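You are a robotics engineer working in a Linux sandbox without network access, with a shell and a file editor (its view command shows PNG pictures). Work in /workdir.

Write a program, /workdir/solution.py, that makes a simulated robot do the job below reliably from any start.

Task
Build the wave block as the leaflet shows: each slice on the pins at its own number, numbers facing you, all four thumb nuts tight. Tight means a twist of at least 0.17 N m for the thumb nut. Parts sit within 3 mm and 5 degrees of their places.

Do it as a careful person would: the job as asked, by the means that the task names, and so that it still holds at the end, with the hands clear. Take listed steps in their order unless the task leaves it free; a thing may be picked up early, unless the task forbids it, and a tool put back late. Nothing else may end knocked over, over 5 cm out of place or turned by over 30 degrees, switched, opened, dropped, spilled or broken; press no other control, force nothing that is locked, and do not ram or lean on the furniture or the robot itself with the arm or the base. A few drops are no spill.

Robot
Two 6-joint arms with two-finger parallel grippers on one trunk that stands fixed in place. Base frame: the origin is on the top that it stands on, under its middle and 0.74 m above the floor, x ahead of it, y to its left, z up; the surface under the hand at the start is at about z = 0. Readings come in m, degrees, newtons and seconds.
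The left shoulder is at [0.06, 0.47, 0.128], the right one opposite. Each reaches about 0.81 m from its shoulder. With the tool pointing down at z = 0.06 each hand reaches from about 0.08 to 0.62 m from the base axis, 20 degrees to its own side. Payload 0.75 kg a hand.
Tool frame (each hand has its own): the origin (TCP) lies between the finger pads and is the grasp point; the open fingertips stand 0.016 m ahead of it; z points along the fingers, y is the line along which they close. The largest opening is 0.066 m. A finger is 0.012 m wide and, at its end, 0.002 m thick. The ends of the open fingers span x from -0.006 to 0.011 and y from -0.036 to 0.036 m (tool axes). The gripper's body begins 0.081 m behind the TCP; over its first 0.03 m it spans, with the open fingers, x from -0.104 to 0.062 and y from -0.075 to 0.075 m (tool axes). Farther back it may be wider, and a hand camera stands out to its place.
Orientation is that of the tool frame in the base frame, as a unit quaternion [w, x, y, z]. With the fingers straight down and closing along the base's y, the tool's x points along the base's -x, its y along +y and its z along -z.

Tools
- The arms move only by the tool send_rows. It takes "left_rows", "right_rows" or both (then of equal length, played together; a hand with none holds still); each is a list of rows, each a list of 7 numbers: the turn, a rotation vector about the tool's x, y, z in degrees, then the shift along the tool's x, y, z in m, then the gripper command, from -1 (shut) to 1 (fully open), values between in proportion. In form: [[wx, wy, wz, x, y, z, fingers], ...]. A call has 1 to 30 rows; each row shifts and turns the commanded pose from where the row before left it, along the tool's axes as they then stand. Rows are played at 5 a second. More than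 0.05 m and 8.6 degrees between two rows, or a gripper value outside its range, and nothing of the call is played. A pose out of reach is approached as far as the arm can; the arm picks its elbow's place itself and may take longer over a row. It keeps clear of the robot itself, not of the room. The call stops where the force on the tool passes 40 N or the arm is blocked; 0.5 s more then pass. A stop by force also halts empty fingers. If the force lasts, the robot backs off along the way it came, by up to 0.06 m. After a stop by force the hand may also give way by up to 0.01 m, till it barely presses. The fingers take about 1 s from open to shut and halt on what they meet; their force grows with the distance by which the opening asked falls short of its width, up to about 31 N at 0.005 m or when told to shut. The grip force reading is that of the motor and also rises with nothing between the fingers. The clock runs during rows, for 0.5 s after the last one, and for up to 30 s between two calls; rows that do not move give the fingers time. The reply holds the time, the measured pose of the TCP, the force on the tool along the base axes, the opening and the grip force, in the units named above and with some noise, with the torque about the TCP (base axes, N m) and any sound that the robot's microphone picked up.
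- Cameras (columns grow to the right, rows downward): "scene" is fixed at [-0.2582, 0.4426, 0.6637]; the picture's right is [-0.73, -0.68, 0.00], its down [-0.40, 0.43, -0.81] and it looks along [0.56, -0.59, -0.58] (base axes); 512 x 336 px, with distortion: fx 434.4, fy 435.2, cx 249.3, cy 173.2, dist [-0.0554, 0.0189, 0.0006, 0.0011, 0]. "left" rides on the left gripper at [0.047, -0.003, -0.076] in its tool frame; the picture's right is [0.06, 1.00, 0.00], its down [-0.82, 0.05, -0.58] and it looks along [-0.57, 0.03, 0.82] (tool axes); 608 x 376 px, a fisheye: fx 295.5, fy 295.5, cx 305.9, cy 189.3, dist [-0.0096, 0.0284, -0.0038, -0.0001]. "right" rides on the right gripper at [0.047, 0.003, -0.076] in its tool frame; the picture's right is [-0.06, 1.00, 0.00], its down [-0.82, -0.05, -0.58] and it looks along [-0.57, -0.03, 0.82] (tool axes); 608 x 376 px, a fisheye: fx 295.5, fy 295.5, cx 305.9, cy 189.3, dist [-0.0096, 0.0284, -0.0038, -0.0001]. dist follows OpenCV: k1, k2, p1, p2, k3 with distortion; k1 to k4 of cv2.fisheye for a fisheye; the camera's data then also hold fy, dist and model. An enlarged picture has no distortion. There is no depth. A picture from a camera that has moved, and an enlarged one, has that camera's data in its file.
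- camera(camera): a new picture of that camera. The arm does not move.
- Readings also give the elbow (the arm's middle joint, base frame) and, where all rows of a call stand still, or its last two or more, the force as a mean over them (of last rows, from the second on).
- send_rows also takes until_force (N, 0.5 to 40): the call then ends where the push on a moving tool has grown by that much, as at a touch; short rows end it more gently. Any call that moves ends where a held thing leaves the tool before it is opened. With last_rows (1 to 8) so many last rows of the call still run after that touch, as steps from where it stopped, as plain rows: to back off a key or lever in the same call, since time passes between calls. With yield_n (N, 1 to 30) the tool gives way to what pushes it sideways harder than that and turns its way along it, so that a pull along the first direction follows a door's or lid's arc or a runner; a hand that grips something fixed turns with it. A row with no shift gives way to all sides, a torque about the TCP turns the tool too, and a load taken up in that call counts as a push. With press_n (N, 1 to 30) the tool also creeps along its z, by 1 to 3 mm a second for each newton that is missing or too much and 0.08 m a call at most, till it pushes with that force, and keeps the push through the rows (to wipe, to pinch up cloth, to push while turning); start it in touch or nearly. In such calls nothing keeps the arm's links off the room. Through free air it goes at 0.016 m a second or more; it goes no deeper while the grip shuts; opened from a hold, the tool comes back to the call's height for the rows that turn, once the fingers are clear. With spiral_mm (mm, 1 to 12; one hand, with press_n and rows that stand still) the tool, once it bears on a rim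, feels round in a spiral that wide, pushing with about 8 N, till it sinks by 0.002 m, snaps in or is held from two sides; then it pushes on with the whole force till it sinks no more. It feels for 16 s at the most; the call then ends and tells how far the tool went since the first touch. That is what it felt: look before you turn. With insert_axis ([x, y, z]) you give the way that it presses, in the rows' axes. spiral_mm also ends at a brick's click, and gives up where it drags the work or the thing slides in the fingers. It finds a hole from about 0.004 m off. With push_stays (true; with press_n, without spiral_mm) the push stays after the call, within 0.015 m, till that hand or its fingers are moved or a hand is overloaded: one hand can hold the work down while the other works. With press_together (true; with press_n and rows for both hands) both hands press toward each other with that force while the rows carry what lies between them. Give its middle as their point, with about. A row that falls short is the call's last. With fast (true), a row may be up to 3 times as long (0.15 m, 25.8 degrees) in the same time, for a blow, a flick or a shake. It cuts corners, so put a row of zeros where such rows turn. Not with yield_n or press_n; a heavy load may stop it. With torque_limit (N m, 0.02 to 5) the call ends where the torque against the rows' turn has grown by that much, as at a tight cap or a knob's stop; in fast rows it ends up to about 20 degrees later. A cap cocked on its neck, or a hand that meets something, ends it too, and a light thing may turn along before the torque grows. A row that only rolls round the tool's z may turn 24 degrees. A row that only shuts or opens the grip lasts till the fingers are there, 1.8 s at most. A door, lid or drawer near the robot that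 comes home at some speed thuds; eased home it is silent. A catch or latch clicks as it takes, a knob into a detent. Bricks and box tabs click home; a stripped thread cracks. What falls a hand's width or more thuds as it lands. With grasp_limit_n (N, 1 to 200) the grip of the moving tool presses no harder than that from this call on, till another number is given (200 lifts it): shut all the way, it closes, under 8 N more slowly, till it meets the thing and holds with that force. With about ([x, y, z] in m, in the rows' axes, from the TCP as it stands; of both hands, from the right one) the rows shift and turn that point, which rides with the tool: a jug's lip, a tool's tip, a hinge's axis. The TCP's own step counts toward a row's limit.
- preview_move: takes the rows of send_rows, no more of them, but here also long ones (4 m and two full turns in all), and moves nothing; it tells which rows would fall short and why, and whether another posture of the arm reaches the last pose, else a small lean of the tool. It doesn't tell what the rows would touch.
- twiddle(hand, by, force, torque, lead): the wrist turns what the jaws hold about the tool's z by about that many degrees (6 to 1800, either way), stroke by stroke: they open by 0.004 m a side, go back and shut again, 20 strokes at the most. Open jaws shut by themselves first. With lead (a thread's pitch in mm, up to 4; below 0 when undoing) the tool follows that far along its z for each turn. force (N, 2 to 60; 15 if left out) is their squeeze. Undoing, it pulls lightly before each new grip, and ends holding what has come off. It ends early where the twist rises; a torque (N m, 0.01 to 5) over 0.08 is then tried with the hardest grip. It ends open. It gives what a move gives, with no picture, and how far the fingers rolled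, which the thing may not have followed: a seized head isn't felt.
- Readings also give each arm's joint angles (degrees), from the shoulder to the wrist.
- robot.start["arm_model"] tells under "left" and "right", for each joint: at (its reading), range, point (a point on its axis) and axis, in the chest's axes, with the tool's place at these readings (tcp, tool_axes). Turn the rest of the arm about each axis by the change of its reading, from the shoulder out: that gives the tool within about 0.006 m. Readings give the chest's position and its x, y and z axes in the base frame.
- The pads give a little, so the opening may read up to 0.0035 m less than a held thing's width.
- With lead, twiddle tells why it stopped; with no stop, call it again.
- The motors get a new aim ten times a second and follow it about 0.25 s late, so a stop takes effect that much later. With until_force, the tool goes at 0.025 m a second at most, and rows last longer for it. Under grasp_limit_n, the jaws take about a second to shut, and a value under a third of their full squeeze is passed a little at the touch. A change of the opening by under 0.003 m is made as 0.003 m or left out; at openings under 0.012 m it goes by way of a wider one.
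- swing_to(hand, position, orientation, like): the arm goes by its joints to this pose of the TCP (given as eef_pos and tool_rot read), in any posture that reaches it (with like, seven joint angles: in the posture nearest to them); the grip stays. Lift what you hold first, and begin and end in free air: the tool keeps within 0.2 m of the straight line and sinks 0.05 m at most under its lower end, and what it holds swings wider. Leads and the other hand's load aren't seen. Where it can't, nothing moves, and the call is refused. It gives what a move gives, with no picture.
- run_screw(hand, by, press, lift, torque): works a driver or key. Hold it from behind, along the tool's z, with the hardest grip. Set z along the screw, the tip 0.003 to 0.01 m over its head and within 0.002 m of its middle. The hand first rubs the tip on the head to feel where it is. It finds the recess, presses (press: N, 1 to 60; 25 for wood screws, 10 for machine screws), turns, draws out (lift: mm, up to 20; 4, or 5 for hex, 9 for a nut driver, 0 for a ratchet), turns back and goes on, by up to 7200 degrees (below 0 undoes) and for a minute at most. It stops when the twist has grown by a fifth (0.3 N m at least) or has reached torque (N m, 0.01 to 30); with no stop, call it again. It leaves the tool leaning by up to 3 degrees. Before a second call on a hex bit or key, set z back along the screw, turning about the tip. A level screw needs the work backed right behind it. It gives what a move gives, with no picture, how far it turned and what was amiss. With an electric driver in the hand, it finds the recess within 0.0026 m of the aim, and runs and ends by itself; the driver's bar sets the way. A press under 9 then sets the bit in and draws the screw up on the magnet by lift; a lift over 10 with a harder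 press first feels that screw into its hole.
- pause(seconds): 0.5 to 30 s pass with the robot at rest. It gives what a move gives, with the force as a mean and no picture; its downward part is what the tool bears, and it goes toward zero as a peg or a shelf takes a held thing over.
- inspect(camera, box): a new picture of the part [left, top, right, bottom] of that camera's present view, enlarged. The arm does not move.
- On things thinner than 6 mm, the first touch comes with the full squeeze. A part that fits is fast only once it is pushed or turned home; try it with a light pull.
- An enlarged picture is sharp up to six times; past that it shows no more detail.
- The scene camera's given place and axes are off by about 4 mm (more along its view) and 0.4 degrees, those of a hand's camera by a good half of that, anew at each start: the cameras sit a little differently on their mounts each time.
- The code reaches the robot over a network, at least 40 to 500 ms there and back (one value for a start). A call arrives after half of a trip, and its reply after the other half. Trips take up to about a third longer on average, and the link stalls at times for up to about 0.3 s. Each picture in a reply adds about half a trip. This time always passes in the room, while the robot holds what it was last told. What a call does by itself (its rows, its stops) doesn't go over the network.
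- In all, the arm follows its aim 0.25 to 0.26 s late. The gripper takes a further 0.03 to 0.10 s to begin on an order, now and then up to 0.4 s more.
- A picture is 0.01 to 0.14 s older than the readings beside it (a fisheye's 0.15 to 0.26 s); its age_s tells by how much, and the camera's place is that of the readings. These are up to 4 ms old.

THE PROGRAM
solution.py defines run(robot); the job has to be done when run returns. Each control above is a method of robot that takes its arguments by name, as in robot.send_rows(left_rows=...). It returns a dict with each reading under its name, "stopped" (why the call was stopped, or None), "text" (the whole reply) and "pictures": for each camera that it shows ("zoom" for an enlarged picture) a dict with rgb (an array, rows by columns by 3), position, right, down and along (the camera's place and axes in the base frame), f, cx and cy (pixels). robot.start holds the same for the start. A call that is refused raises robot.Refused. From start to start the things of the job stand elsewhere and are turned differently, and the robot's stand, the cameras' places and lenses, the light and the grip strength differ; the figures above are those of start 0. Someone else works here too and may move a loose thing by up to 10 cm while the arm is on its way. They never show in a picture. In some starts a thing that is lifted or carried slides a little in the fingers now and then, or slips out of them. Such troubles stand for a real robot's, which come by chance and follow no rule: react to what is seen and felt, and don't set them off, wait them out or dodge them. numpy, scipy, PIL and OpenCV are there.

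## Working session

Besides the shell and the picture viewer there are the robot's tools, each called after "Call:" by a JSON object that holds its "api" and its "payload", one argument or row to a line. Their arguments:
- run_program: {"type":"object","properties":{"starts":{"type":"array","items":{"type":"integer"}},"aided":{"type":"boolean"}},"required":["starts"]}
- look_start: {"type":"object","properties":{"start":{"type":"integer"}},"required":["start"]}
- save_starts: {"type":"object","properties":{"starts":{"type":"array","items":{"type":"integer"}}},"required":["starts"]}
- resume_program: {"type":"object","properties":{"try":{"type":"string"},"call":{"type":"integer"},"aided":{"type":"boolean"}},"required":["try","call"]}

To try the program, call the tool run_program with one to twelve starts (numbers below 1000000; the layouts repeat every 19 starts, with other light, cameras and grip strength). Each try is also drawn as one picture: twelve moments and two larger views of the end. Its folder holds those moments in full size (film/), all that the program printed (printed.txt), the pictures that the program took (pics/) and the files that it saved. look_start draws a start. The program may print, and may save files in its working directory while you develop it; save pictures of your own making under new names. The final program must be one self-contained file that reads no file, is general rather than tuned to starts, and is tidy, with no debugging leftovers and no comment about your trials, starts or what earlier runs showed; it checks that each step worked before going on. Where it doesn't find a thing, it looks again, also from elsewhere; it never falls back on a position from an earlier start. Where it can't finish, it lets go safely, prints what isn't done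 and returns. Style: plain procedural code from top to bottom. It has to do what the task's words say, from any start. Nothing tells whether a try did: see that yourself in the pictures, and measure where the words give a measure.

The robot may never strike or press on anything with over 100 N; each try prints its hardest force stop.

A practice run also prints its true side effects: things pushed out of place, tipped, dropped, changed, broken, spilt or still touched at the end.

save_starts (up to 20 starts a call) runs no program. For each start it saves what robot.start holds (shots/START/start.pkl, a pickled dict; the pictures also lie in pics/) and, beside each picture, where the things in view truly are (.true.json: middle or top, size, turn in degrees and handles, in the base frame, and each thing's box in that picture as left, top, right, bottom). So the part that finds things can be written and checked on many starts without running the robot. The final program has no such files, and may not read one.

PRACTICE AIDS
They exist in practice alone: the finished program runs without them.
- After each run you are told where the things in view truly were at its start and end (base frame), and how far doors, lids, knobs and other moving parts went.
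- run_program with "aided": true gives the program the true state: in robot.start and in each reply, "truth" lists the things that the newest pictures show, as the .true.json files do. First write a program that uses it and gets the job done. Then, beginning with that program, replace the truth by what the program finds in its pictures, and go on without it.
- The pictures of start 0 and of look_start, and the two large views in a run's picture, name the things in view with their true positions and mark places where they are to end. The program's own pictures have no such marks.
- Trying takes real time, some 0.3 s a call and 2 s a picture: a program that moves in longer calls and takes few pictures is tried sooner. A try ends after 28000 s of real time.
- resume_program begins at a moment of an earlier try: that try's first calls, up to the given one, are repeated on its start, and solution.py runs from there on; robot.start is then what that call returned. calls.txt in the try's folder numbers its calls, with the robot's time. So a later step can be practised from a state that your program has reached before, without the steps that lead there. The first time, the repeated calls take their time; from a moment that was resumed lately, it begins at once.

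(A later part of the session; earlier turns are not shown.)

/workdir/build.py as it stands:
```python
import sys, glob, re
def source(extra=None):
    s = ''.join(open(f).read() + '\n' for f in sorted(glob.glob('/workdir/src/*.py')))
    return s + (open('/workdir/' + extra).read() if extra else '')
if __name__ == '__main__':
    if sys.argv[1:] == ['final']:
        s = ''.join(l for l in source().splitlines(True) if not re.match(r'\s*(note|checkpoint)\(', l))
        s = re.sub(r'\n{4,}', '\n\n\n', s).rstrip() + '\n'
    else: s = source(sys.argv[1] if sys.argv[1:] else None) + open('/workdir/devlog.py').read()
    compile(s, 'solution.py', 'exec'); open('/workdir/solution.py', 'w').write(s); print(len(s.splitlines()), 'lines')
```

```bash
cd /workdir; cat src/75_handle.py src/89_job.py; cat dev.py; cat devlog.py
```

```text
# ---------------------------------------------------------------- taking and setting down

def lookout(job, arm, tool):
    """A clear pose behind a grasp from which the camera sees what the fingers will meet, or None."""
    skin, bodies = hand_skin(job, FULL_GAP), bodies_of(resting(job))
    for back in (0.03, 0.0, 0.06):
        for height in np.arange(max(0.04 - back, 0.0), 0.2, 0.01):
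            path = way_up(arm, tool, tool[2, 3] - back * tool[2, 2] + height, back)
            if path and clearances(job, [tool_at(arm, path[-1])], skin, bodies)[0][0] > TRAVEL_ROOM + 0.001:
                return tool_at(arm, path[-1])
    return None


def refit(job, view, part):
    """Fit a loose part anew; returns how well the view bears it out, or None if it shows too little of it."""
    blockers = bodies_of(job["parts"] + job["fixtures"], part)
    guess = slid_to_ends(job, [view], part, at_rest(part), blockers)
    whole = len(visible_edges(dict(view, clear=np.ones_like(view["clear"])), part["shape"], guess, ())[0])
    fit = fit_nearby(view, part["shape"], guess, level_spread(guess, 4, 3), blockers, (9, 6, 4, 2.5, 1.5, 1.5))
    note('  refit', name_of(part), (fit['pose'][:3,3]-at_rest(part)[:3,3])*1000, yaw_of(inverse(guess)@fit['pose']), fit['support'], fit['count'], whole)
    if fit["count"] < max(25, (0.2 if part["kind"] == "bar" else 0.35) * whole):
        return None
    if fit["support"] > SEEN:
        part["pose"] = fit["pose"]
    return fit["support"]


def is_misread(job, view, part):
    """Whether this view shows another number on a slice, or shows it the other way round."""
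    scores = number_scores(job, view, part["pose"], bodies_of(resting(job), part))
    note('  number', part['number'], scores[part['number'] - 1, 0], 'best', int(scores.argmax()) // 2 + 1, int(scores.argmax()) % 2, np.sort(scores.ravel())[-2:])
    return scores.max() > max(0.6, scores[part["number"] - 1, 0] + 0.15)


def observe(job, hand, focus):
    """Look at a part and the loose ones around it; returns whether it is there as it was thought to be."""
    view = look(job, hand)
    clear_clutter(job, [view])
    for part in loose_parts(job):
        if part is not focus and apart(part["pose"], focus["pose"])[0] < 0.12:
            support = refit(job, view, part)
            part["doubtful"] |= support is not None and support < 0.6 * GONE
    support = refit(job, view, focus)
    focus["doubtful"] = support is None or support <= SEEN
    if focus["number"] and not focus["doubtful"] and is_misread(job, view, focus):
        focus["doubtful"] = focus["misread"] = True
    return not focus["doubtful"]


def reach_for(job, part, grasps, slack):
    """Bring the open fingers round a part, looking on the way; returns its pose as each hand sees it, or None."""
    arms, seen = job["arms"], {}
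    for hand, grasp in grasps.items():
        arms[hand]["grip"] = grip_for(opening_for(grasp, slack) + 0.02)
        above = lookout(job, arms[hand], part["pose"] @ grasp["pose"])
        if above is None or travel(job, hand, above) or not observe(job, hand, part):
            return None
        seen[hand], skin = part["pose"], hand_skin(job, opening_for(grasp, slack))
        if clearances(job, [part["pose"] @ grasp["pose"]], skin, bodies_of(resting(job), part))[0][0] < 0:
            note('no room any more')
            return None
    for hand, grasp in grasps.items():
        arms[hand]["grip"], part["pose"] = grip_for(opening_for(grasp, slack)), seen[hand]
        if travel(job, hand, raised(seen[hand] @ grasp["pose"], 0.0025), careful=True):
            return None
        support = refit(job, look(job, hand), part)
        part["doubtful"] = support is not None and support < GONE
        if part["doubtful"] or apart(seen[hand] @ grasp["pose"], part["pose"] @ grasp["pose"])[0] > 0.008:
            return None
        seen[hand] = part["pose"]
    tools = {hand: seen[hand] @ grasp["pose"] for hand, grasp in grasps.items()}
    settle(job, tools, 0.0015, 0.7, 3)
    return seen if all(apart(arms[hand]["pose"], tool)[0] < 0.005 for hand, tool in tools.items()) else None


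def is_holding(arm):
    return arm["grasp"]["width"] - 0.006 < arm["gap"] < arm["grasp"]["width"] + 0.002


def pick(job, part, grasps, slack):
    """Take the part with each hand that has a grasp; returns whether all of them hold it."""
    make_way_for(job, next(iter(grasps)))
    seen = reach_for(job, part, {hand: approach_of(grasp) for hand, grasp in grasps.items()}, slack)
    if not seen:
        return False
    set_gap(job, grasps, 0.0)
    for hand, grasp in grasps.items():
        slip = step_of(inverse(job["arms"][hand]["pose"]) @ seen[hand] @ grasp["pose"])
        hold = pose_of(slip * [1, 0, 1, 0, 1, 0]) @ inverse(grasp["pose"])
        job["arms"][hand].update(held=part, grasp=grasp, hold=hold)
        note('gripped', name_of(part), hand, job['arms'][hand]['gap']*1000, grasp['width']*1000, slip/spread(1,1))
    if not all(is_holding(job["arms"][hand]) for hand in grasps):
        let_go(job, grasps, slack)
        part["doubtful"] = True
    return not part["doubtful"]


def let_go(job, hands, slack):
    """Stop pressing, and open the fingers by slack."""
    arms = [job["arms"][hand] for hand in hands]
    if any(arm["force"][2] > 1.5 * BEYOND_FRICTION for arm in arms):
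        play(job, {arm["hand"]: [arm["joints"]] for arm in arms}, free=False)
        note('  eased', *[arm['force'] for arm in arms])
    for arm in arms:
        arm["held"] = None
    set_gap(job, hands, opening_for(arms[0]["grasp"], slack))


def held_pose(arm):
    return arm["pose"] @ arm["hold"]


def check_hold(job, hand, view):
    """Fit the held part in a view of its hand, as it may have slid between the pads; returns whether it was seen."""
    arm, blockers = job["arms"][hand], bodies_of(resting(job))
    hold = inverse(view["tool"]) @ slid_to_ends(job, [view], arm["held"], view["tool"] @ arm["hold"], blockers)
    pads, closing = carry(inverse(hold), PAD), np.abs(hold[1, :3])
    shape, sigma = shape_about(arm["held"]["shape"], pads), spread(3.0 - 1.5 * closing, 0.7 + 2.3 * closing)
    slides = [(x, z, angle) for z in (0, 0.007, 0.013) for x in (0, -0.005, 0.005) for angle in (0, -7, 7)]
    best = {"support": 0.0}
    for x, z, angle in slides:
        slid = frame(PAD + [x, 0, z], turn("y", angle)) @ frame(-PAD) @ hold @ frame(pads)
        fit = fit_pose([view], shape, view["tool"] @ slid, sigma, blockers, (10, 8, 6, 4, 2.5, 1.5, 1.5))
        if fit["support"] > best["support"] + 0.04:
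            best = fit
        if best["support"] > 0.6:
            break
    note('  hold', *([step_of(inverse(view['tool'] @ arm['hold'] @ frame(pads)) @ best['pose'])/spread(1,1), best['support'], best['count'], (x, z, angle)] if 'pose' in best else ['unseen']))
    if best["support"] < SEEN:
        return False
    arm["hold"] = inverse(view["tool"]) @ best["pose"] @ frame(-pads)
    arm["held"]["pose"] = held_pose(arm)
    return True


def carry_to(job, hands, goal, careful):
    """Take what one hand or both hold to a pose, over whatever is in the way; returns why not, or None."""
    arms = [job["arms"][hand] for hand in hands]
    if len(arms) == 1:
        return travel(job, arms[0]["hand"], goal @ inverse(arms[0]["hold"]), careful)
    start = blend(held_pose(arms[0]), held_pose(arms[1]), 0.5)
    way = bar_way(job, arms[0]["held"], start, goal, bodies_of(resting(job)))
    paths = {arm["hand"]: [joints_for(arm, pose @ inverse(start) @ arm["pose"], -3.0) for pose in way or ()]
             for arm in arms}
    if not way or any(joints is None for path in paths.values() for joints in path):
        return "no clear way"
    return play(job, paths, still=1)


def lead(job, goals, height, pace=0.006, **options):
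    """Take what the hands hold straight to this height over its goal as each hand knows it."""
    return glide(job, {hand: raised(goal, height) @ inverse(job["arms"][hand]["hold"]) for hand, goal in goals.items()},
                 pace, **options)


def height_over(arm, goal):
    """How high the held part is over its goal, at the place where this hand grips it."""
    return arm["pose"][2, 3] - (goal @ inverse(arm["hold"]))[2, 3]


def put_down(job, hands, spot):
    """Set what the hands hold on the table; returns whether it got there."""
    part, goals = job["arms"][hands[0]]["held"], dict.fromkeys(hands, spot)
    if carry_to(job, hands, raised(spot, 0.018), False):
        return False
    for hand in hands:
        check_hold(job, hand, look(job, hand))
    if lead(job, goals, 0.007, still=1) or lead(job, goals, -0.002, 0.004, free=False):
        return False
    note('put', name_of(part), (part['pose'][:3,3]-spot[:3,3])*1000, job['arms'][hands[0]]['force'])
    let_go(job, hands, PICK_SLACK)
    part["pose"], part["rest"] = lying_like(part["pose"], spot), spot
    return True


def slide(job, hands, spot):
    """Slide what the hands hold over the table to a spot; returns whether it got there."""
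    part = job["arms"][hands[0]]["held"]
    stop = lead(job, dict.fromkeys(hands, spot), 0.0, 0.005, free=False)
    let_go(job, hands, TIGHT_SLACK)
    part["pose"] = at_rest(part)
    return not stop


# ---------------------------------------------------------------- seating

def work_shape(job):
    """The plate with the slices, spacers and bars that sit on it, as one shape."""
    shape = dict(job["shapes"]["plate"])
    for part in job["parts"]:
        if part["place"] is not None and part["kind"] != "nut":
            own, place = part["shape"], part["place"]
            shape["points"] = np.vstack([shape["points"], carry(place, own["points"][::2])])
            shape["tangents"] = np.vstack([shape["tangents"], own["tangents"][::2] @ place[:3, :3].T])
            shape["solids"] = shape["solids"] + [solid_of(carry(place, solid["corners"])) for solid in own["solids"]]
    return shape


def local_plate(job, view):
    """The plate's pose as this view shows it, which takes out the arm's errors at this place."""
    blockers = bodies_of([part for part in job["parts"] if part["place"] is None or part["kind"] == "nut"])
    fit = fit_nearby(view, work_shape(job), job["plate"], spread((3, 3, 1.5), 0.3), blockers, (8, 6, 4, 2.5, 1.5, 1.5))
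    note('  plate', step_of(inverse(job['plate'])@fit['pose'])/spread(1,1), fit['support'], fit['count'])
    return fit["pose"] if fit["support"] > 0.4 else job["plate"]


def meet_pins(job, hands, place):
    """Sight the held part and its place, and lower it till it bears on its pins or has entered them.

    Returns the pose at which it will sit as each hand sees it, or None if the hands were stopped.
    """
    goals, entry = {}, ENTRY[job["arms"][hands[0]]["held"]["kind"]]
    for hand in hands:
        view = look(job, hand)
        check_hold(job, hand, view)
        goals[hand] = local_plate(job, view) @ place
    for height in (0.007, 0.003):
        if lead(job, goals, entry + height, still=1):
            return None
        note('  off', *[step_of(inverse(goals[h] @ inverse(job['arms'][h]['hold']) @ frame(PAD)) @ job['arms'][h]['pose'] @ frame(PAD))/spread(1,1) for h in hands])
    stop = lead(job, goals, entry - 0.0055, 0.003, free=False)
    note('  enter', *[(1000 * (height_over(job['arms'][h], goals[h]) - entry), *job['arms'][h]['force']) for h in hands])
    return None if stop else goals


def feel_down(job, hand, force, width):
    """Press down and feel round in a spiral this wide (m) till what the hand holds sinks onto its pins."""
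    arm = job["arms"][hand]
    reply = job["robot"].send_rows(**{hand + "_rows": [[0.0] * 6 + [arm["grip"]]] * 3}, press_n=force,
                                   spiral_mm=1000 * width, insert_axis=[float(value) for value in -arm["aim"][2, :3]])
    note('  spiral', reply['t'], reply['text'][reply['text'].find('tool went'):][:75].replace('\n',' '))
    take_readings(job, reply)
    lose_aim(arm)


def lower_onto(job, hands, place):
    """Lower the held slice, spacer or bar onto its pins or studs; returns whether it is seen to be down."""
    arms, goals = [job["arms"][hand] for hand in hands], meet_pins(job, hands, place)
    if not goals:
        return False
    entered = ENTRY[arms[0]["held"]["kind"]] - 0.0025
    for arm in arms:
        if height_over(arm, goals[arm["hand"]]) > entered:
            feel_down(job, arm["hand"], *((8, 0.004) if len(arms) == 1 else (6, 0.003)))
    if not all(height_over(arm, goals[arm["hand"]]) < entered and is_holding(arm) for arm in arms):
        return False
    below = {arm["hand"]: raised(held_pose(arm), -height_over(arm, goals[arm["hand"]])) for arm in arms}
    lead(job, below, -0.003, 0.005, free=False)
    note('  down', *[(1000 * height_over(job['arms'][h], goals[h]), *job['arms'][h]['force']) for h in hands])
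    for hand in hands:
        check_hold(job, hand, look(job, hand))
    return all(height_over(arm, goals[arm["hand"]]) < 0.005 and is_holding(arm) for arm in arms)


def lift_off(job, hands, place):
    """Raise the held part straight off its pins for another go; returns whether the hands still have it."""
    arms = [job["arms"][hand] for hand in hands]
    if not all(is_holding(arm) for arm in arms):
        return False
    height = (job["plate"] @ place)[2, 3] + ENTRY[arms[0]["held"]["kind"]] + 0.012
    stop = lead(job, {arm["hand"]: raised(held_pose(arm), -held_pose(arm)[2, 3]) for arm in arms}, height, still=1)
    return not stop and all(is_holding(arm) and held_pose(arm)[2, 3] > height - 0.007 for arm in arms)


def is_seated(job, view, part, place, slack=0.0035):
    """Whether the view shows the part on its place; a view from above tells its height only within slack (m)."""
    goal = local_plate(job, view) @ place
    fit = fit_pose([view], part["shape"], goal, spread(2, 2), bodies_of(job["parts"] + job["fixtures"], part))
    note('  seated', name_of(part), step_of(inverse(goal) @ fit['pose'])/spread(1,1), fit['support'], fit['count'])
    shift = fit["pose"][:3, 3] - goal[:3, 3]
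    return (fit["count"] >= 20 and fit["support"] > 0.4 and np.linalg.norm(shift[:2]) < 0.003
            and abs(shift[2]) < slack and apart(goal, fit["pose"])[1] < 4)


def seat(job, hands, place):
    """Put the held slice, spacer or bar on its place in the plate's frame; returns whether it sits there."""
    part = job["arms"][hands[0]]["held"]
    if carry_to(job, hands, over_seat(job, part, job["plate"] @ place), True):
        return False
    for _ in range(4):
        if lower_onto(job, hands, place):
            break
        if not lift_off(job, hands, place):
            return False
    else:
        return False
    let_go(job, hands, SEAT_SLACK)
    part["pose"], part["place"] = job["plate"] @ place, place
    for hand in hands:
        rise(job, hand, 0.06)
    if not all(is_seated(job, look(job, hand), part, place) for hand in hands):
        part["place"] = None
    return part["place"] is not None


# ---------------------------------------------------------------- the job

def new_job(robot):
    arms = {hand: new_arm(robot.start, hand) for hand in HANDS}
    # The very tips may come nearer to what a part lies on than the rest of the hand may come to anything.
    fingers = np.minimum(skin_of(finger_solids(0.0)[2:], 0.007), [1, 1, FINGER_SECTIONS[0, 4] - 0.0025])
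    job = {"robot": robot, "arms": arms, "shapes": kit_shapes(), "room": room_bodies(arms),
           "finger skin": fingers, "palm skin": skin_of([box(*limits) for limits in HAND_BOXES], 0.018),
           "plate": None, "parts": [], "fixtures": [], "views": [], "clutter": np.zeros((2, 2), np.float32)}
    take_readings(job, robot.start)
    for hand, arm in arms.items():
        arm["aim"] = aim_for(arm, arm["joints"])
        mount_camera(arm, robot.start["pictures"][hand])
    return job


def look_over(job, hand, distance):
    """Take pictures of the table all round this hand, and sight the plate in each that shows it."""
    make_way_for(job, hand)
    for x, y, yaw, lean in SURVEY[hand]:
        if not travel(job, hand, viewpoint((x, y, 0), yaw, lean, distance)):
            job["views"].append(look(job, hand))
            sight_plate(job, job["views"][-1])


def survey(job):
    """Look over the table with both hands, learn the arms' errors from the plate and find the parts.

    Returns whether both hands have seen the plate.
    """
    for distance in (0.31, 0.36):
        for hand in ("right", "left"):
            if len(job["arms"][hand]["sightings"]) < 3:
                look_over(job, hand, distance)
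    if not all(arm["sightings"] for arm in job["arms"].values()):
        return False
    for view in job["views"]:
        place_view(job["arms"][view["hand"]], view)
    for hand in HANDS:
        learn_table_tone(job, hand)
    leaflet = find_leaflet(job, job["views"])
    job["fixtures"] = [new_part(job, "plate", job["plate"])] + ([leaflet] if leaflet else [])
    job["parts"] = search(job, job["views"], WORK_AREA, [], False)
    map_clutter(job, job["views"])
    note('found', {k: KIT[k]-lacking(job['parts'],k) for k in KIT}, [len(a['sightings']) for a in job['arms'].values()])
    checkpoint(job, 'survey')
    return True


def give_back(job, hands, origin):
    """After a move has failed, set the part back where it was taken; returns whether the hands could do that."""
    arms = [job["arms"][hand] for hand in hands]
    if not all(arm["held"] for arm in arms):
        return False
    note('FAILED', name_of(arms[0]['held']), [(arm['gap'], arm['pose'][:3,3].round(3).tolist()) for arm in arms])
    checkpoint(job, 'failed')
    for _ in range(3):
        set_gap(job, hands, 0.0)
        if not all(is_holding(arm) for arm in arms):
            break
        if put_down(job, hands, origin):
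            return True
    note('LOST', name_of(arms[0]['held']), arms[0]['held']['pose'][:3,3], job['robot'].camera(camera='scene') and 0)
    let_go(job, hands, PICK_SLACK)
    return False


def carry_out(job, plan):
    """Make a planned move, and if it fails, find out where that has left the part."""
    part, hands, way = plan["part"], list(plan["grasps"]), plan["way"]
    if not pick(job, part, plan["grasps"], plan["slack"]):
        note('NOT PICKED', name_of(part), part['doubtful'])
        blame(job, {hand: part["pose"] @ approach_of(grasp)["pose"] for hand, grasp in plan["grasps"].items()})
        return
    origin, place = at_rest(part), inverse(job["plate"]) @ plan["goal"] if way == "seat" else None
    if way == "seat":
        done = screw_on(job, hands[0], place) if part["kind"] == "nut" else seat(job, hands, place)
    else:
        done = (slide if way == "slide" else put_down)(job, hands, plan["goal"])
    if done and way == "tip":
        part["lie"] -= 1
        part["doubtful"] = part["misread"] = part["kind"] == "slice"
    elif not done:
        blame(job, {hand: plan["goal"] @ grasp["pose"] for hand, grasp in plan["grasps"].items()})
        if not give_back(job, hands, origin):
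            part["pose"] = raised(part["pose"], min(0.0, origin[2, 3] + 0.03 - part["pose"][2, 3]))
            locate(job, part, place)


def blame(job, tools):
    """Note that the hands have failed at these poses, so that others are preferred from now on."""
    for hand, tool in tools.items():
        job["arms"][hand]["failures"].append(solve_joints(job["arms"][hand], tool))


def install(job, kind, index):
    """Fill a place on the plate with a part of its kind; returns whether that was done."""
    looked_again = False
    for _ in range(16):
        clear_doubts(job)
        if not parts_for(job, kind, index):
            find_missing(job, [kind], job["plate"][:2, 3])
        plan = plan_next(job, kind, index)
        if plan is not None:
            carry_out(job, plan)
        elif looked_again or not parts_for(job, kind, index):
            return False
        else:
            looked_again = True
            for part in parts_for(job, kind, index):
                part["doubtful"] = part["misread"] = True
        if len(placed_parts(job, kind)) > index:
            checkpoint(job, '%s%d' % (kind, index))
            return True
    return False


def build(job):
    """Follow the leaflet as far as that goes: the slices by their numbers, the spacers, the bars and the nuts."""
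    if not survey(job):
        print("The plate with the pins is not to be seen.")
        return
    find_missing(job, KIT, job["plate"][:2, 3])
    for kind, index in [(kind, index) for kind, count in KIT.items() for index in range(count)]:
        if not install(job, kind, index):
            break
    for again in (False, True, True):
        for nut in placed_parts(job, "nut"):
            if not (again and nut["tight"]):
                go_over(job, nut)


def clear_hands(job):
    """Set down what is still held, and take both hands away from the work."""
    holding = [hand for hand, arm in job["arms"].items() if arm["held"]]
    if holding:
        give_back(job, holding, job["arms"][holding[0]]["held"]["rest"])
    for hand, arm in job["arms"].items():
        if travel(job, hand, home_of(arm)):
            rise(job, hand, 0.06)


def left_undone(job):
    missing = {kind: count - len(placed_parts(job, kind)) for kind, count in KIT.items()}
    nuts = placed_parts(job, "nut")
    return ([f"{count} of the {kind}s not in place" for kind, count in missing.items() if count]
            + ["a nut not tight" for nut in nuts if not nut["tight"]]
            + ["a nut perhaps not all the way down" for nut in nuts if nut["doubtful"]])


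def run(robot):
    job = new_job(robot)
    try:
        build(job)
    except robot.Refused as refusal:
        print("The robot refused a call:", refusal)
    clear_hands(job)
    undone = left_undone(job)
    print("Not done: " + "; ".join(undone) + "." if undone else "The wave block is built and its four nuts are tight.")
# exec this: loads src + replay robot
import sys, glob, pickle, json, time, build
from mont import mont
for _f in sorted(glob.glob('/workdir/src/*.py')): exec(compile(open(_f).read(), _f, 'exec'))
if 'run' not in globals(): run = None
ECHO = True
exec(open('/workdir/devlog.py').read())
np.set_printoptions(precision=2, suppress=True, linewidth=200)
class End(BaseException): pass
class Replay:
    class Refused(Exception): pass
    def __init__(s, d, upto=None):
        L = pickle.load(open(d + '/log.pkl', 'rb')); s.log = L['log'][:upto]; s.start = L['start']; s.i = 0; s.d = d
        files = sorted(glob.glob(d + '/pics/*.png'), key=lambda f: int(f.split('/')[-1].split('_')[0]))
        for c, p in s.start['pictures'].items():
            g = [f for f in files if f.endswith('_%s.png' % c)]
            if g: p['rgb'] = cv2.imread(g[0])[..., ::-1]
        files = [f for f in files if '/000_' not in f]; n = sum(len(e['reply']['pictures']) for e in L['log'] if 'reply' in e); files = files[len(files) - n:]; k = 0
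        for e in L['log']:
            if 'reply' in e and e['reply']['pictures']: e['file'] = files[k]; k += 1
    def get(s, i):
        e = s.log[i]; r = dict(e['reply']); r['pictures'] = {c: dict(p, rgb=cv2.imread(e['file'])[..., ::-1]) for c, p in r['pictures'].items()}; return r
    def __getattr__(s, name):
        def f(**k):
            if s.i >= len(s.log): raise End('end of log')
            e = s.log[s.i]
            if e['call'] != name: raise End('diverged at %d: %s vs logged %s' % (s.i, name, e['call']))
            s.i += 1; _LOG.append(0)
            if 'refused' in e: raise s.Refused(e['refused'])
            return s.get(s.i - 1)
        return f
def bgr(v): return np.ascontiguousarray(v['image'].clip(0, 255).astype(np.uint8)[..., ::-1])
def draw(v, items, scale=1, blockers=(), mask=False):
    im = bgr(v)
    if mask: im[v['clear'] == 0, 2] = np.minimum(im[v['clear'] == 0, 2].astype(int) + 50, 255)
    im = cv2.resize(im, None, fx=scale, fy=scale, interpolation=cv2.INTER_CUBIC)
    for shape, pose in items:
        for u in visible_edges(v, shape, pose, blockers)[1]: cv2.circle(im, tuple(int(round(a * 16)) for a in (u + 0.5) * scale - 0.5), 12, (0, 255, 0), -1, cv2.LINE_AA, 4)
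    return im
def truth_of(s):
    """true slice poses by number, spacers, bars for layout s"""
    out={}
    for f in glob.glob(f'/workdir/shots/{s%19}/pics/*.true.json'):
        for t in json.load(open(f))['things']: out[(t['name'],*t['centre'])]=t
    return list(out.values())
def true_slices(s):
    T=[t for t in json.load(open(glob.glob(f'/workdir/shots/{s%19}/pics/*scene*.true.json')[0]))['things'] if t['name']=='contour slice']
    return {i+1:upright(*t['centre'][:2],0,t['yaw']) for i,t in enumerate(T)} if len(T)==12 else None

def state_at(d, pkl, upto):
    """job from a checkpoint with the readings of call `upto` (1-based) and that call's view"""
    R=Replay(d); job=pickle.load(open(pkl,'rb')); job['robot']=R; job['views']=[]
    for i in range(upto-1,-1,-1):
        if 't' in R.log[i].get('reply',{}) and 'left_eef_pos' in R.log[i]['reply']: take_readings(job,R.log[i]['reply']); break
    e=R.log[upto-1]; h=e['args'].get('camera')
    return job,(mask_fingers(hand_view(job['arms'][h],list(R.get(upto-1)['pictures'].values())[0])) if h else None)

# ======== development wrapper (not part of the final program)
import pickle as _pickle, time as _time, traceback as _tb
_LOG = []; _NOTES = []
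def lens_rays(lens, pixels):
    a = (pixels[..., 0] - lens["cx"]) / lens["f"]
    b = (pixels[..., 1] - lens["cy"]) / lens.get("fy", lens["f"])
    if lens.get("model") != "fisheye":
        return unit(np.stack([a, b, np.ones_like(a)], -1))
    bent = np.hypot(a, b) + 1e-12
    angle, k = bent, lens["dist"]
    for _ in range(6):
        square = angle * angle
        angle = bent / (1 + square * (k[0] + square * (k[1] + square * (k[2] + square * k[3]))))
    return np.stack([a * np.sin(angle) / bent, b * np.sin(angle) / bent, np.cos(angle)], -1)


def ground_points(view, pixels, height):
    """Where the rays through these pixels meet a level plane."""
    rays = lens_rays(view["lens"], np.asarray(pixels, float)) @ view["pose"][:3, :3].T
    eye = view["pose"][:3, 3]
    return eye + rays * ((height - eye[2]) / np.minimum(rays[..., 2], -1e-3))[..., None]


def name_of(part):
    return f"slice {part['number']}" if part["number"] else f"a {part['kind']}"


def note(*a):
    s = ' '.join(np.array2string(np.asarray(x), precision=2, suppress_small=True, max_line_width=200) if isinstance(x, (np.ndarray, tuple)) else ('%.2f' % x if isinstance(x, float) else str(x)) for x in a)
    _NOTES.append('[%d] %s' % (len(_LOG), s))
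    if globals().get('ECHO'): print(_NOTES[-1])
    else: open('notes.txt', 'a').write(_NOTES[-1] + '\n')
def _strip(r):
    e = dict(r); e['pictures'] = {c: {a: b for a, b in p.items() if a != 'rgb'} for c, p in r['pictures'].items()}; e['text'] = r.get('text', '')[-600:]
    return e
class _Spy:
    def __init__(s, robot): s._r = robot; s.start = robot.start; s.Refused = robot.Refused
    def __getattr__(s, name):
        def f(**k):
            try: r = getattr(s._r, name)(**k)
            except s.Refused as e:
                _LOG.append({'call': name, 'args': k, 'refused': str(e)}); note('REFUSED', name, str(e)[:200]); raise
            _LOG.append({'call': name, 'args': k, 'reply': _strip(r), 'real': _time.time(), 'cpu': _time.process_time()})
            if r.get('stopped'): note('stopped:', str(r['stopped'])[:150])
            return r
        return f
def checkpoint(job, name):
    note('checkpoint', name)
    if not globals().get('ECHO'): _pickle.dump({k: v for k, v in job.items() if k not in ('robot', 'views')}, open('job_%s_%d.pkl' % (name, len(_LOG)), 'wb'))
_run = run
def run(robot):
    t0 = _time.time()
    try: _run(_Spy(robot))
    except Exception: print(_tb.format_exc()[-900:]); note(_tb.format_exc())
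    finally:
        _pickle.dump({'log': _LOG, 'start': _strip(robot.start)}, open('log.pkl', 'wb'))
        print('calls', len(_LOG), 'real', int(_time.time() - t0), 'cpu', int(_time.process_time()))
def load_job(robot, path):
    job = _pickle.load(open(path, 'rb')); job['robot'] = robot; job['views'] = []; take_readings(job, robot.start); return job
```

```bash
cd /workdir; python3 build.py; wc -l solution.py; grep -c INJECT solution.py
```

```text
2540 lines
2540 solution.py
0
```

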